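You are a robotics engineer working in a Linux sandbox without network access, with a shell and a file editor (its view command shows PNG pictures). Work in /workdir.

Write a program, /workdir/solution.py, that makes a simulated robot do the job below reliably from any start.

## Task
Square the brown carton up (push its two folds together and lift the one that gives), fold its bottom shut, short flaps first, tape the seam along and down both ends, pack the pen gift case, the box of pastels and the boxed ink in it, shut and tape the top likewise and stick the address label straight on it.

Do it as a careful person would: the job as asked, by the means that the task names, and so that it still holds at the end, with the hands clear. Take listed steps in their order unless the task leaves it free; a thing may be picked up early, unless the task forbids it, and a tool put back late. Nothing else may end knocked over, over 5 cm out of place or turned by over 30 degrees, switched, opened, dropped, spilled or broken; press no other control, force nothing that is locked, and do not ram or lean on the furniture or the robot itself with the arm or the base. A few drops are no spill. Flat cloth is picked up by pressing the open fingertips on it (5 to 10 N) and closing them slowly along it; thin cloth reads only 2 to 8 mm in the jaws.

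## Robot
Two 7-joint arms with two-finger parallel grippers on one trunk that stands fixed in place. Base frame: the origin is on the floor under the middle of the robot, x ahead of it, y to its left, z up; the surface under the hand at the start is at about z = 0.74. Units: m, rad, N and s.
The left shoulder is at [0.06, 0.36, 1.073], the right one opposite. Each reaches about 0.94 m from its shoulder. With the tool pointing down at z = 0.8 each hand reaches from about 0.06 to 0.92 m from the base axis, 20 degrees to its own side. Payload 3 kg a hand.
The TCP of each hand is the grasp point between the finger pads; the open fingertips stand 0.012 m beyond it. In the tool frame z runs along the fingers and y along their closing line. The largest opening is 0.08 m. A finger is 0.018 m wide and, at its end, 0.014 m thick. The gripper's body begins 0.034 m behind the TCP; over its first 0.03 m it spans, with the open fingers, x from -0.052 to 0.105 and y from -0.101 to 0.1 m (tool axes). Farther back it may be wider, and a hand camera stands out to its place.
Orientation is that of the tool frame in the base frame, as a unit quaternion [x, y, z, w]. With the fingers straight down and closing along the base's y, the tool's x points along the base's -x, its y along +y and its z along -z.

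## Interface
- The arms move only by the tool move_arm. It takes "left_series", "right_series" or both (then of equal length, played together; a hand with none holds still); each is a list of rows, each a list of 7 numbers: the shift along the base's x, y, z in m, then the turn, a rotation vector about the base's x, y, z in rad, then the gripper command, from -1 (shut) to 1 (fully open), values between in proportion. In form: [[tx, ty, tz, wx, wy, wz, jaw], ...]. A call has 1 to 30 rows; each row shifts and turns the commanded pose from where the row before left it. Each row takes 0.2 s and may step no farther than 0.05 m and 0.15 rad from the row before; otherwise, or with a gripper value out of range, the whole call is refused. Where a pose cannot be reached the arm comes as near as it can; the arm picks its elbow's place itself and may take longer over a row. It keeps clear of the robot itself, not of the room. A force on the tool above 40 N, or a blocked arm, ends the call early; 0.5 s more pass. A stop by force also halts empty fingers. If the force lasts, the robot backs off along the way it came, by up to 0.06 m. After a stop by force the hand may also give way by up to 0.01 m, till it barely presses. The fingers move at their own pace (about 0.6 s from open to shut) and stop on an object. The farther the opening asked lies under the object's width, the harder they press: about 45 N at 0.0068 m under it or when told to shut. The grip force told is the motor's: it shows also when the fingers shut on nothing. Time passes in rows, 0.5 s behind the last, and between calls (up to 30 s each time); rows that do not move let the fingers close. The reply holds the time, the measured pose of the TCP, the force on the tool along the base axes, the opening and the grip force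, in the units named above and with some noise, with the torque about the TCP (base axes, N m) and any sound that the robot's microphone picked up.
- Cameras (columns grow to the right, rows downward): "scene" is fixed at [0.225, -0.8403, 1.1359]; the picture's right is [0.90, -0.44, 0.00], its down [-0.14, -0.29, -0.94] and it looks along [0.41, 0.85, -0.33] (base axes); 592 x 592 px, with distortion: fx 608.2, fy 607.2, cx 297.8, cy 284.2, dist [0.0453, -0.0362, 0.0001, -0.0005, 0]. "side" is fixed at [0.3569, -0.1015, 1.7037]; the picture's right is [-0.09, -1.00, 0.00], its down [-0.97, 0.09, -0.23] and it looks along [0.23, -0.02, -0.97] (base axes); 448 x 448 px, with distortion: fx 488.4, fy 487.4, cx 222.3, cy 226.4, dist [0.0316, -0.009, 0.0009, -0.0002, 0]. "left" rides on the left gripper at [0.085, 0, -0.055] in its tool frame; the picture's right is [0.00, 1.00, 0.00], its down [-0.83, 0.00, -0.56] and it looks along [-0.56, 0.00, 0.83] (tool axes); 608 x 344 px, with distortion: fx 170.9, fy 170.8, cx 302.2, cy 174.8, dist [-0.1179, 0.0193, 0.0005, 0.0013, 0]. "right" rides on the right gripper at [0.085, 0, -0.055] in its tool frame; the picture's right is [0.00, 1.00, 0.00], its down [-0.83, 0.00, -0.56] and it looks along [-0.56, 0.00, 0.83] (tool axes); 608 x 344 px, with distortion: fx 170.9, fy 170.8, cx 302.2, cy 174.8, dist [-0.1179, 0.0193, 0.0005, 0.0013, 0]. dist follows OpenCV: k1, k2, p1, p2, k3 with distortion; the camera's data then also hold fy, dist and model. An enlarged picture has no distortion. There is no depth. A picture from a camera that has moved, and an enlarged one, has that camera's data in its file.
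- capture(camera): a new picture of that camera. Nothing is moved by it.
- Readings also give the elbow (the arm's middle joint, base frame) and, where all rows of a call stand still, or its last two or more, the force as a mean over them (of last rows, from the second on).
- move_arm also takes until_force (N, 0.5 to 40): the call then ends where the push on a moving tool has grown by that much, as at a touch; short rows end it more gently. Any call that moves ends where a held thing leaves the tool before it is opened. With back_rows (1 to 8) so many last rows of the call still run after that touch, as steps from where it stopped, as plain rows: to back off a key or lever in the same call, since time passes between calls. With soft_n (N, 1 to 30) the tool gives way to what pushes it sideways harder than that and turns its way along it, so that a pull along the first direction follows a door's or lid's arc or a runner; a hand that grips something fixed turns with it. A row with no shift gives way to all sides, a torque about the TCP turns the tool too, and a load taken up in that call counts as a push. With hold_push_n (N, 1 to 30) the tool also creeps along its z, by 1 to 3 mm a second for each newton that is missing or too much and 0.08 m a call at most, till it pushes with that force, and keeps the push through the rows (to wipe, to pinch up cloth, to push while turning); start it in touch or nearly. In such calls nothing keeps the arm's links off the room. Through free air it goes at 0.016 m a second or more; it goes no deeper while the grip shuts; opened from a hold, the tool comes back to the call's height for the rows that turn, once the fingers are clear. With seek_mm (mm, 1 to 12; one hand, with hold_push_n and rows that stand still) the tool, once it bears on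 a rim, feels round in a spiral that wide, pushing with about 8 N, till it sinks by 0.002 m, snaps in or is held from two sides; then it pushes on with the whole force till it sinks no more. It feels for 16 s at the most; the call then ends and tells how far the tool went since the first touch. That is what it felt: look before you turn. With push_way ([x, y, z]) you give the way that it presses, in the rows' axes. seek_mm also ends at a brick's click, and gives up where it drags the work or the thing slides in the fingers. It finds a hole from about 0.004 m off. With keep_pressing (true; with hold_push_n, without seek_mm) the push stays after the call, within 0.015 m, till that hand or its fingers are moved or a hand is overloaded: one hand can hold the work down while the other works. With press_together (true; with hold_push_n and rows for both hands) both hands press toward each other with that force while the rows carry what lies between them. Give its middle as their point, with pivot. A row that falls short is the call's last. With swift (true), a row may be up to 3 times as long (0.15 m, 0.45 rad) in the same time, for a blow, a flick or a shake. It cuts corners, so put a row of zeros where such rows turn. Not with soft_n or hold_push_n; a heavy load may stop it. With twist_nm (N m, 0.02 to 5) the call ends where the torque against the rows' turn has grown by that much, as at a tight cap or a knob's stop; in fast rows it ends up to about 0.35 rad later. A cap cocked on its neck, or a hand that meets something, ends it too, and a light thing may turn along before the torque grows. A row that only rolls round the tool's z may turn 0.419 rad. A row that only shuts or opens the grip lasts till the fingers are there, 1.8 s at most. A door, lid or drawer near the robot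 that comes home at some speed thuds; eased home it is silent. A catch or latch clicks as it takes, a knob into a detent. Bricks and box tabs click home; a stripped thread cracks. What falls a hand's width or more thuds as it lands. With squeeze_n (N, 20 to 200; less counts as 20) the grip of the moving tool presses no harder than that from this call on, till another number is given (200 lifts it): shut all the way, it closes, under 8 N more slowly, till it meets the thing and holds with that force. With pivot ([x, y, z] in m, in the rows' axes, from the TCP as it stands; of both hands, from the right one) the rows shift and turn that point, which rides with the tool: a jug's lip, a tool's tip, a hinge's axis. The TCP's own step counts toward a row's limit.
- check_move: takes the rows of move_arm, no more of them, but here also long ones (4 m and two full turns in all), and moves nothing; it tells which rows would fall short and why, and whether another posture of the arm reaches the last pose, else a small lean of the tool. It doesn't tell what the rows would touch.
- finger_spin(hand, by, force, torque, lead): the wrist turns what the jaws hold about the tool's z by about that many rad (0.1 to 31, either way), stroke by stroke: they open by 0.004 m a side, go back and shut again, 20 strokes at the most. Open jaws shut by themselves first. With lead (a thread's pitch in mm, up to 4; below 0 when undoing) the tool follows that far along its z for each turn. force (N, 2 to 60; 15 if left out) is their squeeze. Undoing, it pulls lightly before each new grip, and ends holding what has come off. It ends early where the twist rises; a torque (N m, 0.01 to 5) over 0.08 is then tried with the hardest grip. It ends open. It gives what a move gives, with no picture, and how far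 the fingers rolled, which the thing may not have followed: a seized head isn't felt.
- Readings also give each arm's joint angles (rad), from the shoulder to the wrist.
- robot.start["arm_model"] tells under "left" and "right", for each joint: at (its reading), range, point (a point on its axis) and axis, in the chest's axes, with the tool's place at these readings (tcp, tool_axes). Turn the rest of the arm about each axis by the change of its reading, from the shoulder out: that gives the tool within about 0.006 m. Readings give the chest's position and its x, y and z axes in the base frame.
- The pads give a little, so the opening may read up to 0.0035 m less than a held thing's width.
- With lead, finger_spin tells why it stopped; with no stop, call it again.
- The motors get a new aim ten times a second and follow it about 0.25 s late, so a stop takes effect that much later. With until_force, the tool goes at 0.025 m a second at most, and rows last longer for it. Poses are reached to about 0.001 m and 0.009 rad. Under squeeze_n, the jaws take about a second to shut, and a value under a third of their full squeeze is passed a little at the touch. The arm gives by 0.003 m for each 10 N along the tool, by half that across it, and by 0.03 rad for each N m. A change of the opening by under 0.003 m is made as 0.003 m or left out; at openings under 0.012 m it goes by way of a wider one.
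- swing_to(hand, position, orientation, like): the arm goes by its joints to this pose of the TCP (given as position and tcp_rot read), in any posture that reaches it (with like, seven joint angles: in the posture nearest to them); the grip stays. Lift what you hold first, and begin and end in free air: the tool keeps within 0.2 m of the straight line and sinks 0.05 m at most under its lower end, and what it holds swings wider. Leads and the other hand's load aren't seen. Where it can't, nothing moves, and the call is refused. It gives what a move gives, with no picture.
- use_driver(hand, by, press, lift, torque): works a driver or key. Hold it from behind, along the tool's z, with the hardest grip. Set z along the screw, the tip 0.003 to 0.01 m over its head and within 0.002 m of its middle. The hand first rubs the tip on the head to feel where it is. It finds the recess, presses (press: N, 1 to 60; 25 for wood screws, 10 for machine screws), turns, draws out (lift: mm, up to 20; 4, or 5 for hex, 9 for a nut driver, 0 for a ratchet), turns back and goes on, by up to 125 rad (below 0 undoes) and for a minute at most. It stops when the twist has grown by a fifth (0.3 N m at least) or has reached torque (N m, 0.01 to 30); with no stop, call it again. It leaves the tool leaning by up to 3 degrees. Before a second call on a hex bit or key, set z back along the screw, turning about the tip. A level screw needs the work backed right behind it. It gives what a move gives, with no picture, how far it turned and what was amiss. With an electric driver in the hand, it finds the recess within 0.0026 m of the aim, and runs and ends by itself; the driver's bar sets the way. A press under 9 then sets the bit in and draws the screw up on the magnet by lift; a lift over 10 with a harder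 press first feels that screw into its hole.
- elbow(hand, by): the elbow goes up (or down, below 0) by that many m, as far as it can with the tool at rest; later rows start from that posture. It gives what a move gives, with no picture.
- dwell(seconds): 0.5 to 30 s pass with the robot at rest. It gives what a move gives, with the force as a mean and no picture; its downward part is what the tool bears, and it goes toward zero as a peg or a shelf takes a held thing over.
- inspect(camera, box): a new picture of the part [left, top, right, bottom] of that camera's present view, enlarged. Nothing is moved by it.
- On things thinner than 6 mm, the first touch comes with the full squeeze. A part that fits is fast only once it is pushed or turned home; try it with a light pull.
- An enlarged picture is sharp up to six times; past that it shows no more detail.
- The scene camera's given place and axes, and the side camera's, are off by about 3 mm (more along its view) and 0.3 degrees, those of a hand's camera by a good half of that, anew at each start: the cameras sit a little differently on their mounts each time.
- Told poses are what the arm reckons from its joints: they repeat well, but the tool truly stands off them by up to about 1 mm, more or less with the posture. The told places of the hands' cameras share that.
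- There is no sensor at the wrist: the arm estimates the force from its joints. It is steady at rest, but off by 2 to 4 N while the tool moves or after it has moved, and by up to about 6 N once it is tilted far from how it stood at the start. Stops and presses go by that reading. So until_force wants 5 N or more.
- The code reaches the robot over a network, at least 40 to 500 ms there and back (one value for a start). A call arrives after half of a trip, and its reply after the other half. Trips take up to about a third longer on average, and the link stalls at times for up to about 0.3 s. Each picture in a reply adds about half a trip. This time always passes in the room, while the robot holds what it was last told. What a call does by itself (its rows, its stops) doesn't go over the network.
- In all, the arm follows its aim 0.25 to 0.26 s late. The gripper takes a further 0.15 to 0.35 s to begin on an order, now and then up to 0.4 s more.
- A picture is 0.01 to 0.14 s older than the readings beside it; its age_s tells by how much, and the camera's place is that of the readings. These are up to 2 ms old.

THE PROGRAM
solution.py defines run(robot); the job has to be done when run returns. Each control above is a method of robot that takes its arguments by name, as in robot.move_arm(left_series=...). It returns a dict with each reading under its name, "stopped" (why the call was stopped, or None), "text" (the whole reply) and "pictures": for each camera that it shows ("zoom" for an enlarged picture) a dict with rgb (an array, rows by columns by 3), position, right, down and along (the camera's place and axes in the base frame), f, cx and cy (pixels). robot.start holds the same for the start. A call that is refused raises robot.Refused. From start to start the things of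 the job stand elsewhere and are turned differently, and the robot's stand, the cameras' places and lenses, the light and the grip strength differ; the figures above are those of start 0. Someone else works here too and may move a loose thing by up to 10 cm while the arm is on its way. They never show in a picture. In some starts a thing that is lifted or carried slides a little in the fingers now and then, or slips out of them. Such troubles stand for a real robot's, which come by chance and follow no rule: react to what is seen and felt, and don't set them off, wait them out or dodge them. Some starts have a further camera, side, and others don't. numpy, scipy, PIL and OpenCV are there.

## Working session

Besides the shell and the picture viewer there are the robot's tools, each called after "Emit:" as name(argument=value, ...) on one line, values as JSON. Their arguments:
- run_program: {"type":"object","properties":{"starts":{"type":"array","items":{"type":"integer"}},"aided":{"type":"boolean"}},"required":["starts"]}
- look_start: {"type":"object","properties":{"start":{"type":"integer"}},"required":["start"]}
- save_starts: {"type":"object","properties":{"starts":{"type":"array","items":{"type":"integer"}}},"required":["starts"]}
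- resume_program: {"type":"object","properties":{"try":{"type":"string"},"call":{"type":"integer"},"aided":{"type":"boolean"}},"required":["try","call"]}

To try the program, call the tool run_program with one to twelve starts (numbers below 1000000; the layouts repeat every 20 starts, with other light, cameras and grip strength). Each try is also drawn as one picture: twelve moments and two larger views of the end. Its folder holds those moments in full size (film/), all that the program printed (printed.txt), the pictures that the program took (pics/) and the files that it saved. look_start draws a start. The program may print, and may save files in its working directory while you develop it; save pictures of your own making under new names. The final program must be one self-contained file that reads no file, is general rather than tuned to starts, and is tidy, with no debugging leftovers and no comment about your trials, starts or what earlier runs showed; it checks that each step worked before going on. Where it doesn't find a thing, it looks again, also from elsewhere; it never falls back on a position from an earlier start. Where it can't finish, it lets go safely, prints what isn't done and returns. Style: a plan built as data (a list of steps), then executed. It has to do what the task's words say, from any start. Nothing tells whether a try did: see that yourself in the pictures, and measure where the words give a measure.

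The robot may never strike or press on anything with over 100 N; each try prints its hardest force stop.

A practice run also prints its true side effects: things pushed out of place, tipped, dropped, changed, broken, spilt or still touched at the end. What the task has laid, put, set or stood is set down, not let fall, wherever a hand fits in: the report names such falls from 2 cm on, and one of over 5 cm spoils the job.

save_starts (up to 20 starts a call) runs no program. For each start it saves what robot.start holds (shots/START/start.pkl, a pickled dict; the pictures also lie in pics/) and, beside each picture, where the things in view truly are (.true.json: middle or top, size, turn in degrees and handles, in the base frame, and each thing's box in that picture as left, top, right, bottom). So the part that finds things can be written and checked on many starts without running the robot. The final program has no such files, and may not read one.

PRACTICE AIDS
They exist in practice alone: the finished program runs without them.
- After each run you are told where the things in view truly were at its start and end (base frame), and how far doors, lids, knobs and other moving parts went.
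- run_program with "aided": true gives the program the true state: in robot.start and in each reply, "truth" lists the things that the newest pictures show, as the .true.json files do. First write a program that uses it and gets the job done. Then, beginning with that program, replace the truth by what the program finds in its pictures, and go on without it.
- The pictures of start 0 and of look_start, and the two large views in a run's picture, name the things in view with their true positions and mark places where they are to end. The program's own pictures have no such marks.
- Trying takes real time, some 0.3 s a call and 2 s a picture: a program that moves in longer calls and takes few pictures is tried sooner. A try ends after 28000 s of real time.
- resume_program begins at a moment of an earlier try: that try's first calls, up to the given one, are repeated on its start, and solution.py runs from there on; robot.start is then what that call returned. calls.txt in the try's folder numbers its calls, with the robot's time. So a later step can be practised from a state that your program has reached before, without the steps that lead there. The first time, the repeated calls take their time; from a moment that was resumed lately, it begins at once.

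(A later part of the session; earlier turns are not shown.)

View /workdir/tmp/m_scene.png

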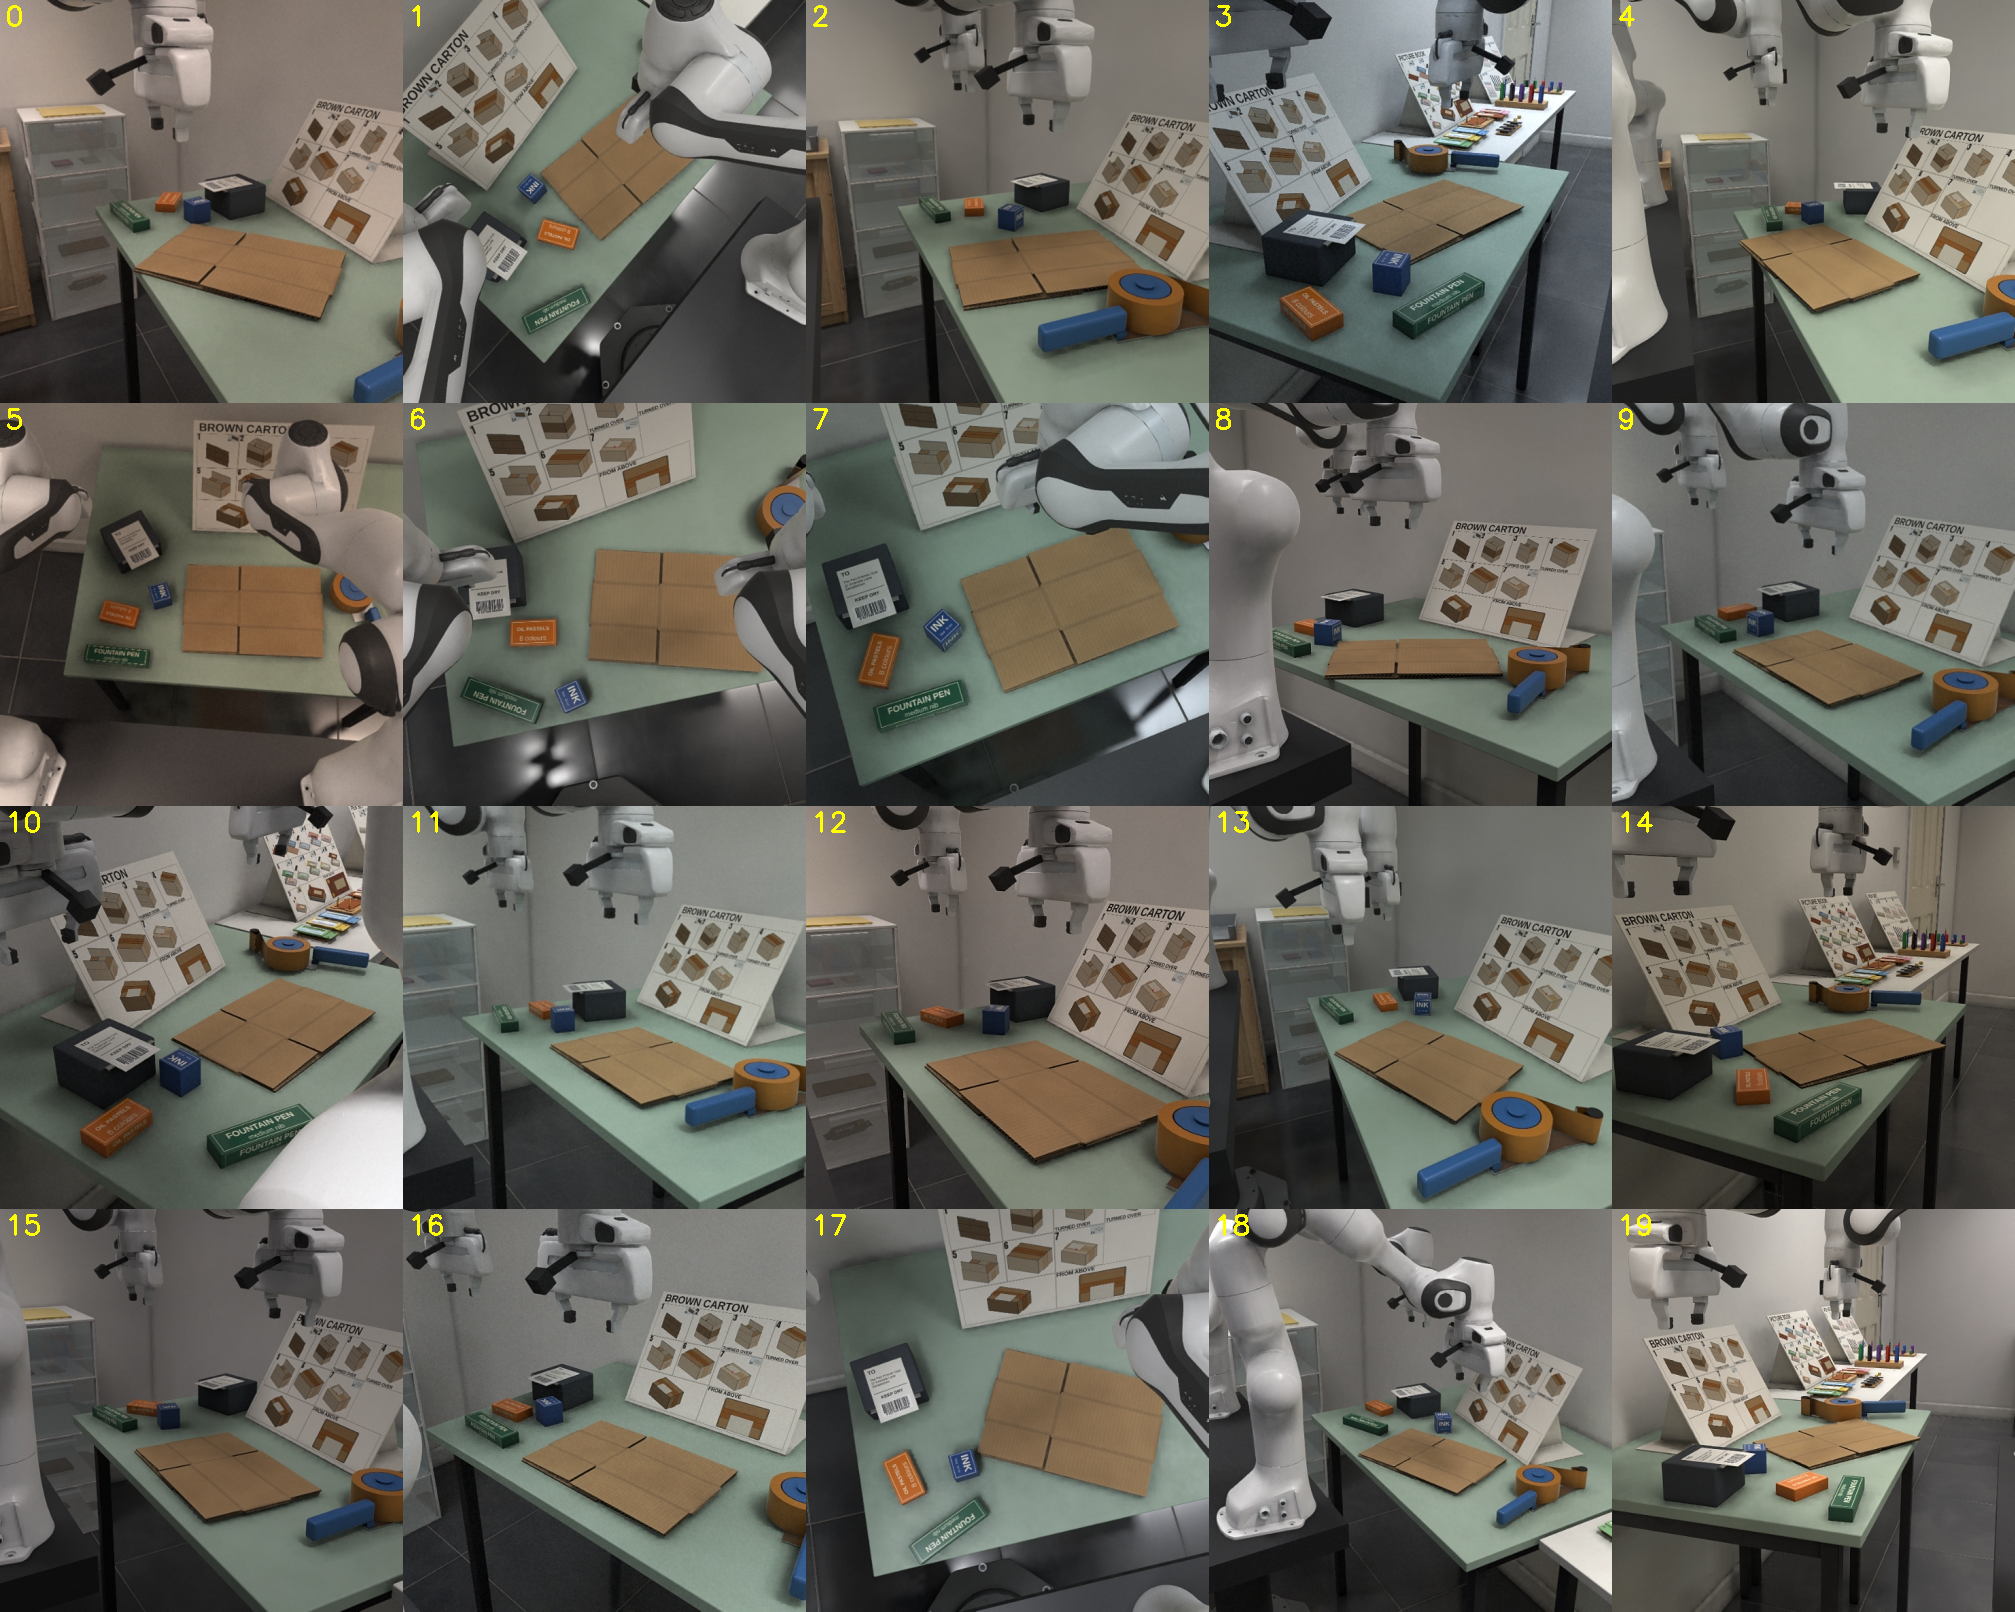

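View /workdir/tmp/m_side.png

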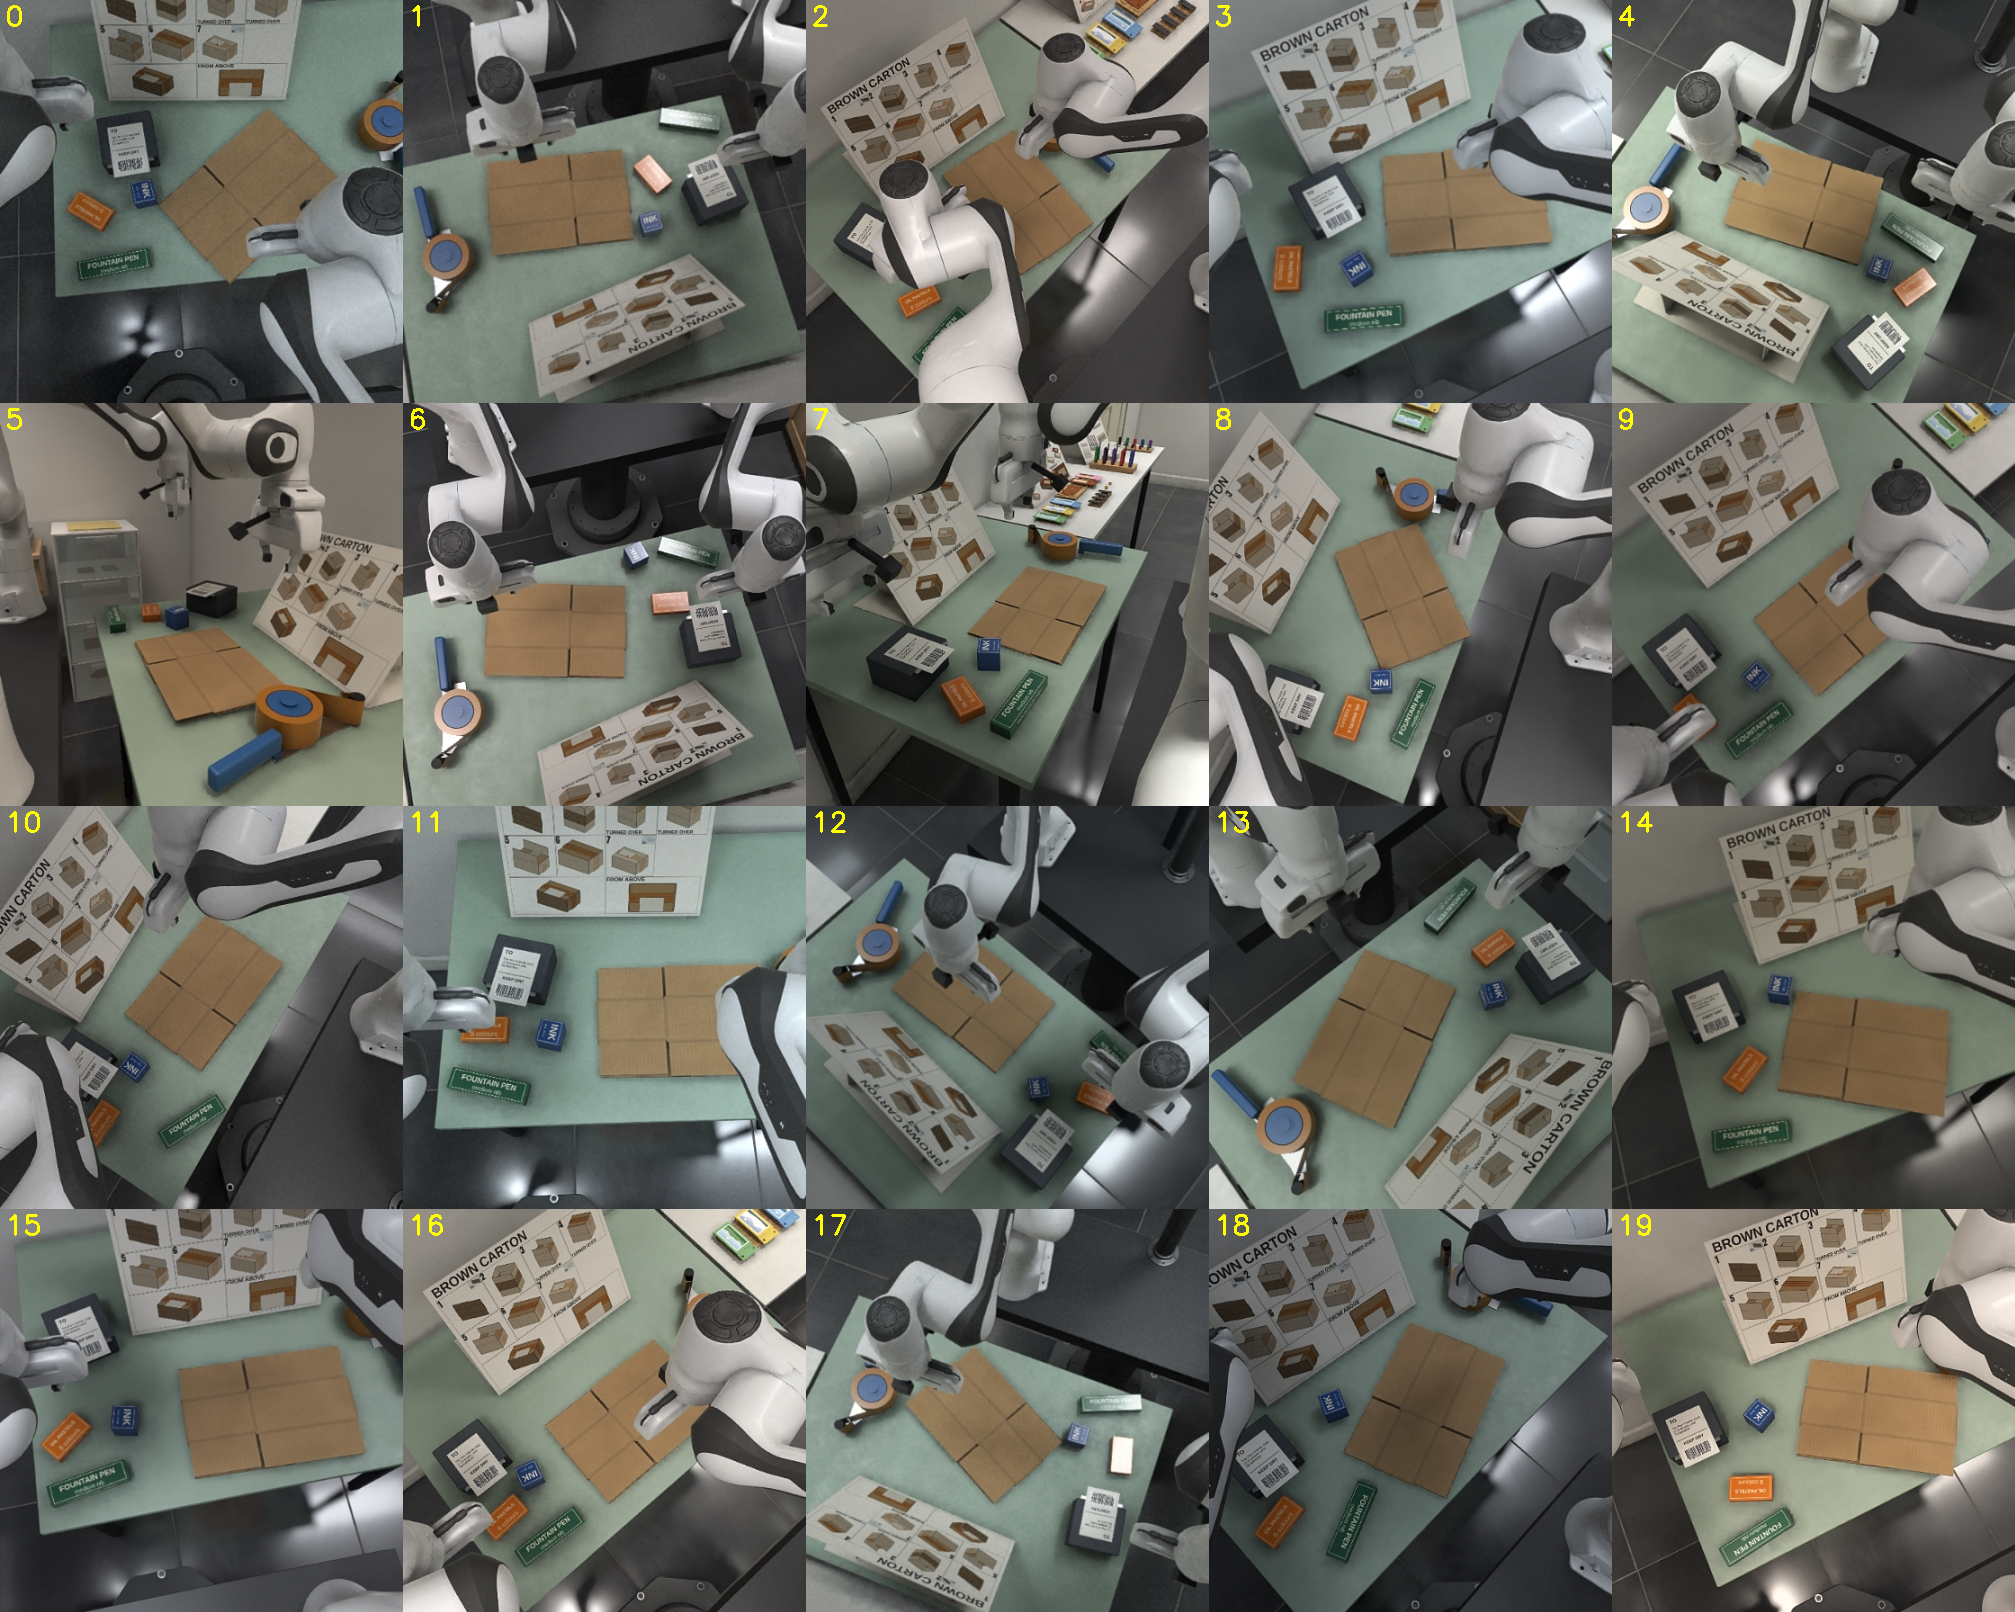

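```bash
cd /workdir; cat > solution.py <<'E'
import numpy as np, json
from PIL import Image
def run(robot):
    print([a for a in dir(robot) if not a.startswith('_')])
    print(json.dumps(robot.start.get('truth')))
    def z(cam, box, name):
        r = robot.inspect(camera=cam, box=box)
        p = r['pictures']['zoom']
        print(name, p['rgb'].shape, {k:v for k,v in p.items() if k!='rgb'}, r['time_s'] if 'time_s' in r else None)
        Image.fromarray(p['rgb']).save(name+'.png')
    z('scene',[340,150,592,402],'leaf')
    z('scene',[380,160,500,280],'leaf1')
    z('scene',[470,170,590,290],'leaf2')
    z('scene',[350,250,470,370],'leaf3')
    z('scene',[440,260,560,380],'leaf4')
    z('scene',[420,360,592,532],'gun')
    z('scene',[170,220,320,370],'feeder')
    z('scene',[300,350,460,510],'carton')
    r=robot.capture(camera='right')
    print(r.keys(), r['text'])
E
```

```text
(no output)
```

Emit:
run_program(starts=[9], aided=true)

```text
start 9: the program ran to its end; ended at 5 s after 9 calls; force stops 0; side effects: none; picture: runs/002_start9/film.png
truly, at the start (base frame, m): brown carton middle [0.54, -0.17, 0.742], turned -90.0 degrees; pen gift case middle [0.45, 0.075, 0.753], turned -93.0 degrees; brown carton inside top [0.498, -0.17, 0.813], turned -90.0 degrees; box of pastels middle [0.563, 0.166, 0.752], turned -178.0 degrees; boxed ink middle [0.54, 0.01, 0.766], turned -84.0 degrees; address label middle [0.66, 0.1, 0.815], turned -90.0 degrees; brown carton back wall middle [0.54, -0.31, 0.751], turned to 178.0 degrees (shut 90.0, open 0.0); brown carton back bottom flap middle [0.456, -0.31, 0.751], turned to 0.0 degrees (shut 90.0, open 0.0); brown carton right wall middle [0.54, -0.345, 0.744], turned to 2.0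 degrees (shut 90.0, open 0.0); brown carton right bottom flap middle [0.46, -0.345, 0.744], turned to -0.0 degrees (shut 90.0, open 0.0); brown carton back top flap middle [0.624, -0.31, 0.751], turned to 0.0 degrees (shut 90.0, open 0.0); brown carton front bottom flap middle [0.456, -0.17, 0.742], turned to 0.0 degrees (shut 90.0, open 0.0); brown carton left wall middle [0.54, -0.135, 0.748], turned to 2.0 degrees (shut 90.0, open 0.0); brown carton right top flap middle [0.62, -0.345, 0.744], turned to -0.0 degrees (shut 90.0, open 0.0); brown carton left bottom flap middle [0.46, -0.135, 0.748], turned to 0.0 degrees (shut 90.0, open 0.0); brown carton front top flap middle [0.624, -0.17, 0.742], turned to 0.0 degrees (shut 90.0, open 0.0)
truly, at the end (base frame, m): brown carton middle [0.54, -0.17, 0.742], turned -90.0 degrees; pen gift case middle [0.45, 0.075, 0.753], turned -93.0 degrees; brown carton inside top [0.498, -0.17, 0.813], turned -90.0 degrees; box of pastels middle [0.563, 0.166, 0.752], turned -178.0 degrees; boxed ink middle [0.54, 0.01, 0.766], turned -84.0 degrees; address label middle [0.66, 0.1, 0.815], turned -90.0 degrees; brown carton back wall middle [0.54, -0.31, 0.751], turned to 178.0 degrees (shut 90.0, open 0.0); brown carton back bottom flap middle [0.456, -0.31, 0.751], turned to 0.0 degrees (shut 90.0, open 0.0); brown carton right wall middle [0.54, -0.345, 0.744], turned to 2.0 degrees (shut 90.0, open 0.0); brown carton right bottom flap middle [0.46, -0.345, 0.744], turned to -0.0 degrees (shut 90.0, open 0.0); brown carton back top flap middle [0.624, -0.31, 0.751], turned to 0.0 degrees (shut 90.0, open 0.0); brown carton front bottom flap middle [0.456, -0.17, 0.742], turned to 0.0 degrees (shut 90.0, open 0.0); brown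 carton left wall middle [0.54, -0.135, 0.748], turned to 2.0 degrees (shut 90.0, open 0.0); brown carton right top flap middle [0.62, -0.345, 0.744], turned to -0.0 degrees (shut 90.0, open 0.0); brown carton left bottom flap middle [0.46, -0.135, 0.748], turned to 0.0 degrees (shut 90.0, open 0.0); brown carton front top flap middle [0.624, -0.17, 0.742], turned to 0.0 degrees (shut 90.0, open 0.0)
truly, parts that move: brown carton back wall turns from 90 (shut) to 0 (open) degrees: 178 at the start, 178 to 178 on the way, 178 at the end; brown carton back bottom flap turns from 90 (shut) to 0 (open) degrees: 0 at the start, 0 to 0 on the way, 0 at the end; brown carton right wall turns from 90 (shut) to 0 (open) degrees: 2 at the start, 2 to 2 on the way, 2 at the end; brown carton right bottom flap turns from 90 (shut) to 0 (open) degrees: -0 at the start, -0 to -0 on the way, -0 at the end; brown carton back top flap turns from 90 (shut) to 0 (open) degrees: 0 at the start, 0 to 0 on the way, 0 at the end; brown carton front bottom flap turns from 90 (shut) to 0 (open) degrees: 0 at the start, 0 to 0 on the way, 0 at the end; brown carton left wall turns from 90 (shut) to 0 (open) degrees: 2 at the start, 2 to 2 on the way, 2 at the end; brown carton right top flap turns from 90 (shut) to 0 (open) degrees: -0 at the start, -0 to -0 on the way, -0 at the end
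, "axis": [0.0, -1.0, 0.03], "pivot": [0.496, -0.135, 0.748], "now": 0.0, "shut_open": [90.0, 0.0]}, {"name": "brown carton front top flap", "centre": [0.624, -0.17, 0.742], "handles": [[0.651, -0.17, 0.742]], "moves": "turns", "axis": [0.0, -1.0, 0.0], "pivot": [0.588, -0.17, 0.742], "now": 0.0, "shut_open": [90.0, 0.0]}]
leaf (592, 592, 3) {'position': array([-0.1242, -1.1012,  1.1807]), 'right': array([ 0.8017, -0.5977,  0.    ]), 'down': array([-0.1525, -0.2046, -0.9669]), 'along': array([ 0.5779,  0.7752, -0.2551]), 'f': 1913.9, 'cx': -97.4, 'cy': 315.1, 'age_s': 0.078} None
leaf1 (592, 592, 3) {'position': array([-0.1242, -1.1012,  1.1807]), 'right': array([ 0.8017, -0.5977,  0.    ]), 'down': array([-0.1525, -0.2046, -0.9669]), 'along': array([ 0.5779,  0.7752, -0.2551]), 'f': 4019.1, 'cx': -404.0, 'cy': 612.6, 'age_s': 0.114} None
leaf2 (592, 592, 3) {'position': array([-0.1242, -1.1012,  1.1807]), 'right': array([ 0.8017, -0.5977,  0.    ]), 'down': array([-0.1525, -0.2046, -0.9669]), 'along': array([ 0.5779,  0.7752, -0.2551]), 'f': 4024.7, 'cx': -846.3, 'cy': 563.3, 'age_s': 0.064} None
leaf3 (592, 592, 3) {'position': array([-0.1242, -1.1012,  1.1807]), 'right': array([ 0.8017, -0.5977,  0.    ]), 'down': array([-0.1525, -0.2046, -0.9669]), 'along': array([ 0.5779,  0.7752, -0.2551]), 'f': 4016.3, 'cx': -256.2, 'cy': 168.9, 'age_s': 0.09} None
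leaf4 (592, 592, 3) {'position': array([-0.1242, -1.1012,  1.1807]), 'right': array([ 0.8017, -0.5977,  0.    ]), 'down': array([-0.1525, -0.2046, -0.9669]), 'along': array([ 0.5779,  0.7752, -0.2551]), 'f': 4019.1, 'cx': -698.1, 'cy': 119.3, 'age_s': 0.059} None
gun (592, 592, 3) {'position': array([-0.1242, -1.1012,  1.1807]), 'right': array([ 0.8017, -0.5977,  0.    ]), 'down': array([-0.1525, -0.2046, -0.9669]), 'along': array([ 0.5779,  0.7752, -0.2551]), 'f': 2813.0, 'cx': -419.3, 'cy': -260.8, 'age_s': 0.115} None
feeder (592, 592, 3) {'position': array([-0.1242, -1.1012,  1.1807]), 'right': array([ 0.8017, -0.5977,  0.    ]), 'down': array([-0.1525, -0.2046, -0.9669]), 'along': array([ 0.5779,  0.7752, -0.2551]), 'f': 3211.7, 'cx': 503.5, 'cy': 253.3, 'age_s': 0.075} None
carton (592, 592, 3) {'position': array([-0.1242, -1.1012,  1.1807]), 'right': array([ 0.8017, -0.5977,  0.    ]), 'down': array([-0.1525, -0.2046, -0.9669]), 'along': array([ 0.5779,  0.7752, -0.2551]), 'f': 3019.6, 'cx': -8.1, 'cy': -243.6, 'age_s': 0.121} None
dict_keys(['stopped', 'text', 'taken', 'truth', 'pictures']) taken
```

```bash
cd /workdir; ls -R runs | head -60; head -c 600 runs/002_start9/printed.txt; cat runs/002_start9/calls.txt
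```

```text
runs:
002_start9

runs/002_start9:
calls.txt
carton.png
feeder.png
film
film.png
gun.png
leaf.png
leaf1.png
leaf2.png
leaf3.png
leaf4.png
pics
printed.txt
solution.py

runs/002_start9/film:
00_0s.png
01_0s.png
02_0s.png
03_0s.png
04_0s.png
05_0s.png
06_5s.png
07_5s.png
08_5s.png
09_5s.png
10_5s.png
11_5s.png

runs/002_start9/pics:
000_left.json
000_left.png
000_right.json
000_right.png
000_scene.json
000_scene.png
000_side.json
000_side.png
001_zoom.json
001_zoom.png
002_zoom.json
002_zoom.png
003_zoom.json
003_zoom.png
004_zoom.json
004_zoom.png
005_zoom.json
005_zoom.png
006_zoom.json
006_zoom.png
007_zoom.json
007_zoom.png
008_zoom.json
008_zoom.png
009_right.json
009_right.png
['Refused', 'start']
[{"name": "brown carton", "centre": [0.54, -0.17, 0.742], "size": [0.21, 0.096, 0.004], "yaw": -90.0, "tilt": 0, "foot_top_z": [0.74, 0.743]}, {"name": "pen gift case", "centre": [0.45, 0.075, 0.753], "size": [0.155, 0.042, 0.026], "yaw": -93.0, "tilt": 0, "foot_top_z": [0.74, 0.766]}, {"name": "brown carton inside", "top": [0.498, -0.17, 0.813], "size": [0.198, 0.128], "yaw": -90.0}, {"name": "box of pastels", "centre": [0.563, 0.166, 0.752], "size": [0.092, 0.052, 0.024], "yaw": -178.0, "tilt": 0, "foot_top_z": [0.74, 0.764]}, {"name": "boxed ink", "centre": [0.54, 0.01,1 0.1 s inspect
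2 0.7 s inspect
3 1.3 s inspect
4 1.8 s inspect
5 2.4 s inspect
6 3.0 s inspect
7 3.5 s inspect
8 4.1 s inspect
9 4.7 s capture
```

```bash
cd /workdir; cat > tmp/tile.py <<'E'
import sys, numpy as np, cv2
from PIL import Image
def tile(files,out,cols=2,sc=1.0,label=True):
    ims=[]
    for f in files:
        im=np.array(Image.open(f).convert('RGB'))
        if sc!=1: im=cv2.resize(im,None,fx=sc,fy=sc,interpolation=cv2.INTER_AREA if sc<1 else cv2.INTER_CUBIC)
        if label: cv2.putText(im,f.split('/')[-1][:-4],(4,16),0,0.5,(255,255,0),1)
        ims.append(im)
    h=max(i.shape[0] for i in ims); w=max(i.shape[1] for i in ims)
    rows=(len(ims)+cols-1)//cols
    M=np.zeros((rows*h,cols*w,3),np.uint8)
    for k,im in enumerate(ims):
        M[k//cols*h:k//cols*h+im.shape[0],k%cols*w:k%cols*w+im.shape[1]]=im
    Image.fromarray(M).save(out)
if __name__=='__main__':
    tile(sys.argv[4:],sys.argv[1],int(sys.argv[2]),float(sys.argv[3]))
E
R=runs/002_start9; python3 tmp/tile.py tmp/v.png 3 1 $R/leaf1.png $R/leaf2.png $R/gun.png $R/leaf3.png $R/leaf4.png $R/feeder.png
```

```text
(no output)
```

View /workdir/tmp/v.png

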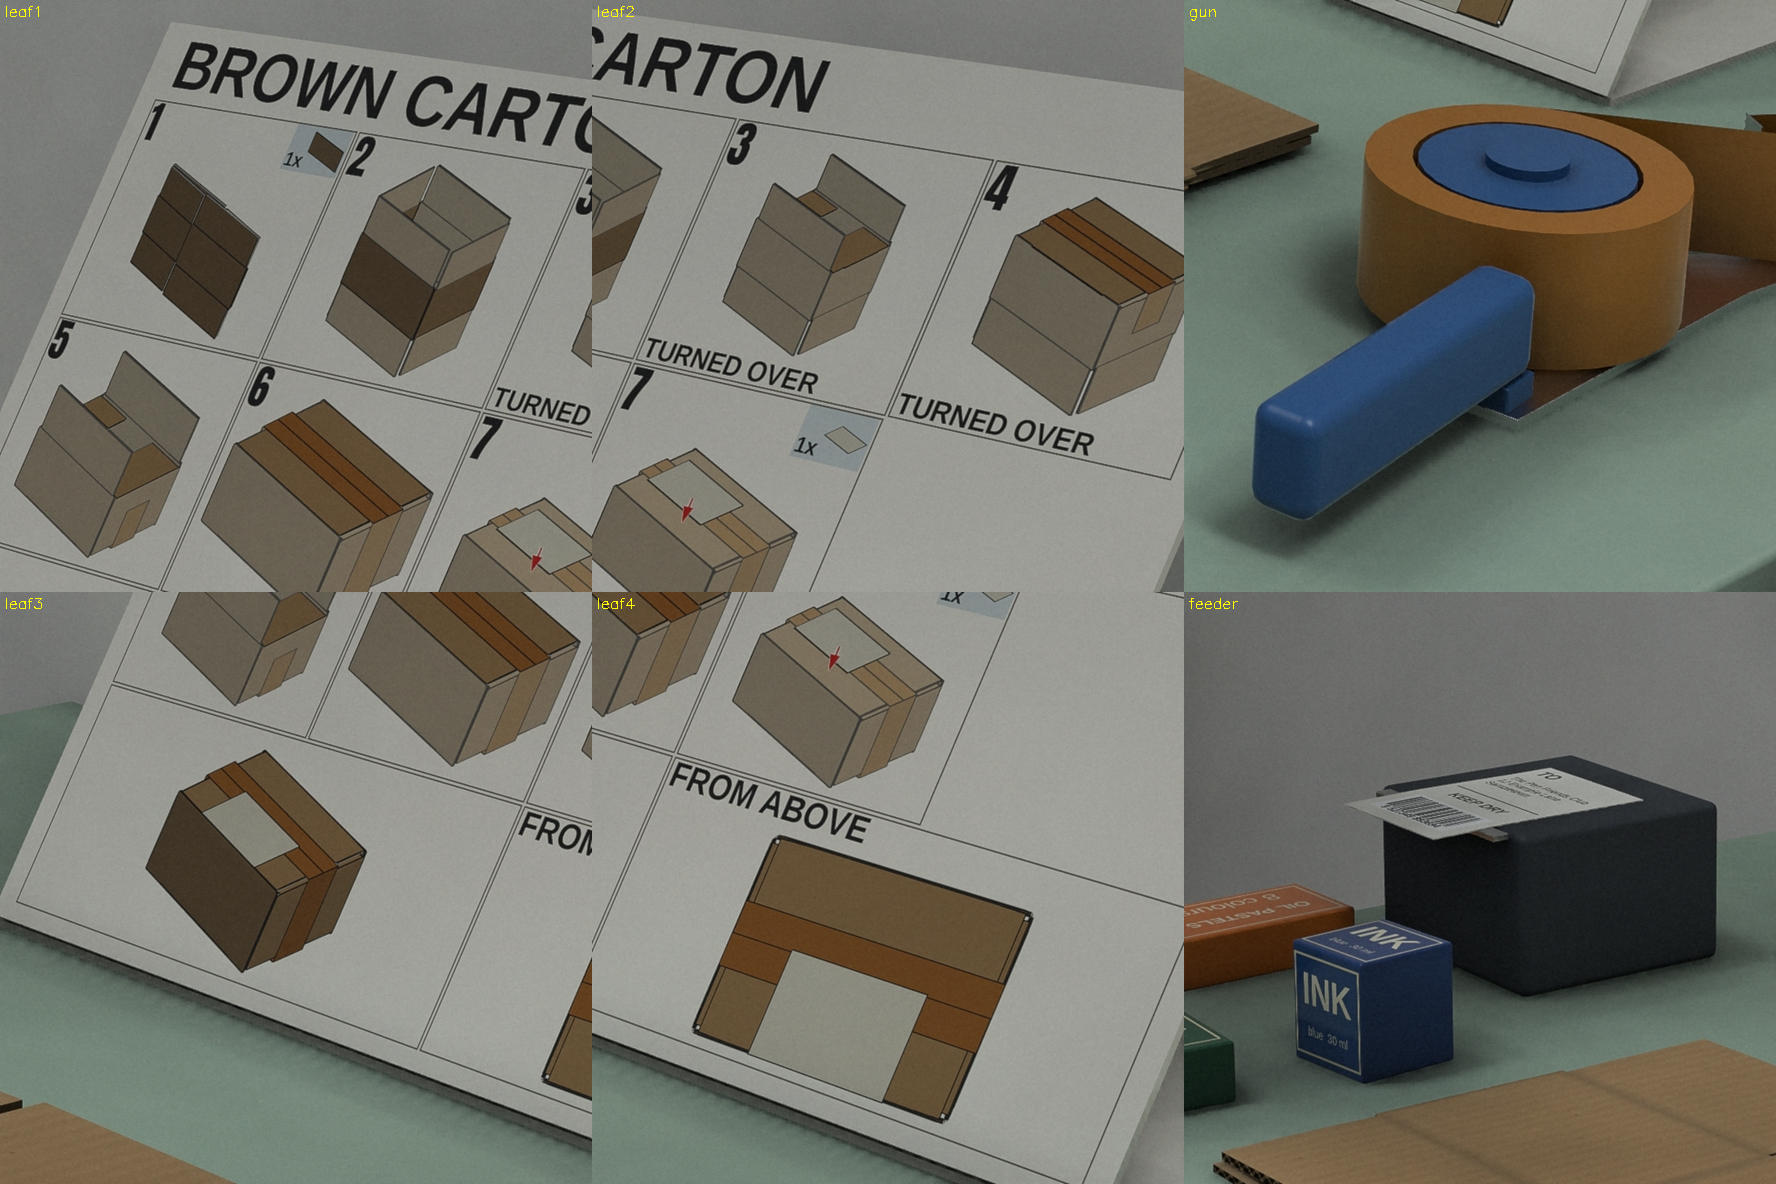

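```bash
cd /workdir; cat > solution.py <<'E'
import numpy as np, json
from PIL import Image
def run(robot):
    T={t['name']:t for t in robot.start.get('truth')}
    def proj(cam,P):
        p=robot.start['pictures'][cam]; d=np.array(P)-p['position']
        z=d@p['along']; return p['cx']+p['f']*(d@p['right'])/z, p['cy']+p['f']*(d@p['down'])/z, p['f']/z, p['rgb'].shape
    def z(cam, P, size, name):
        u,v,s,sh=proj(cam,P); h=size*s/2
        box=[int(max(0,u-h)),int(max(0,v-h)),int(min(sh[1],u+h)),int(min(sh[0],v+h))]
        try: r = robot.inspect(camera=cam, box=box)
        except Exception as e: print(name,e); return
        p = r['pictures']['zoom']
        Image.fromarray(p['rgb']).save(name+'.png')
    g=T['blue tape gun']; print(g)
    c=np.array(g['centre']); a=np.radians(g['yaw']); e=np.array([np.cos(a),np.sin(a),0])
    for cam in ('scene','side'):
        z(cam,c,0.34,cam+'_gun'); z(cam,c+0.11*e,0.14,cam+'_head')
E
```

```text
(no output)
```

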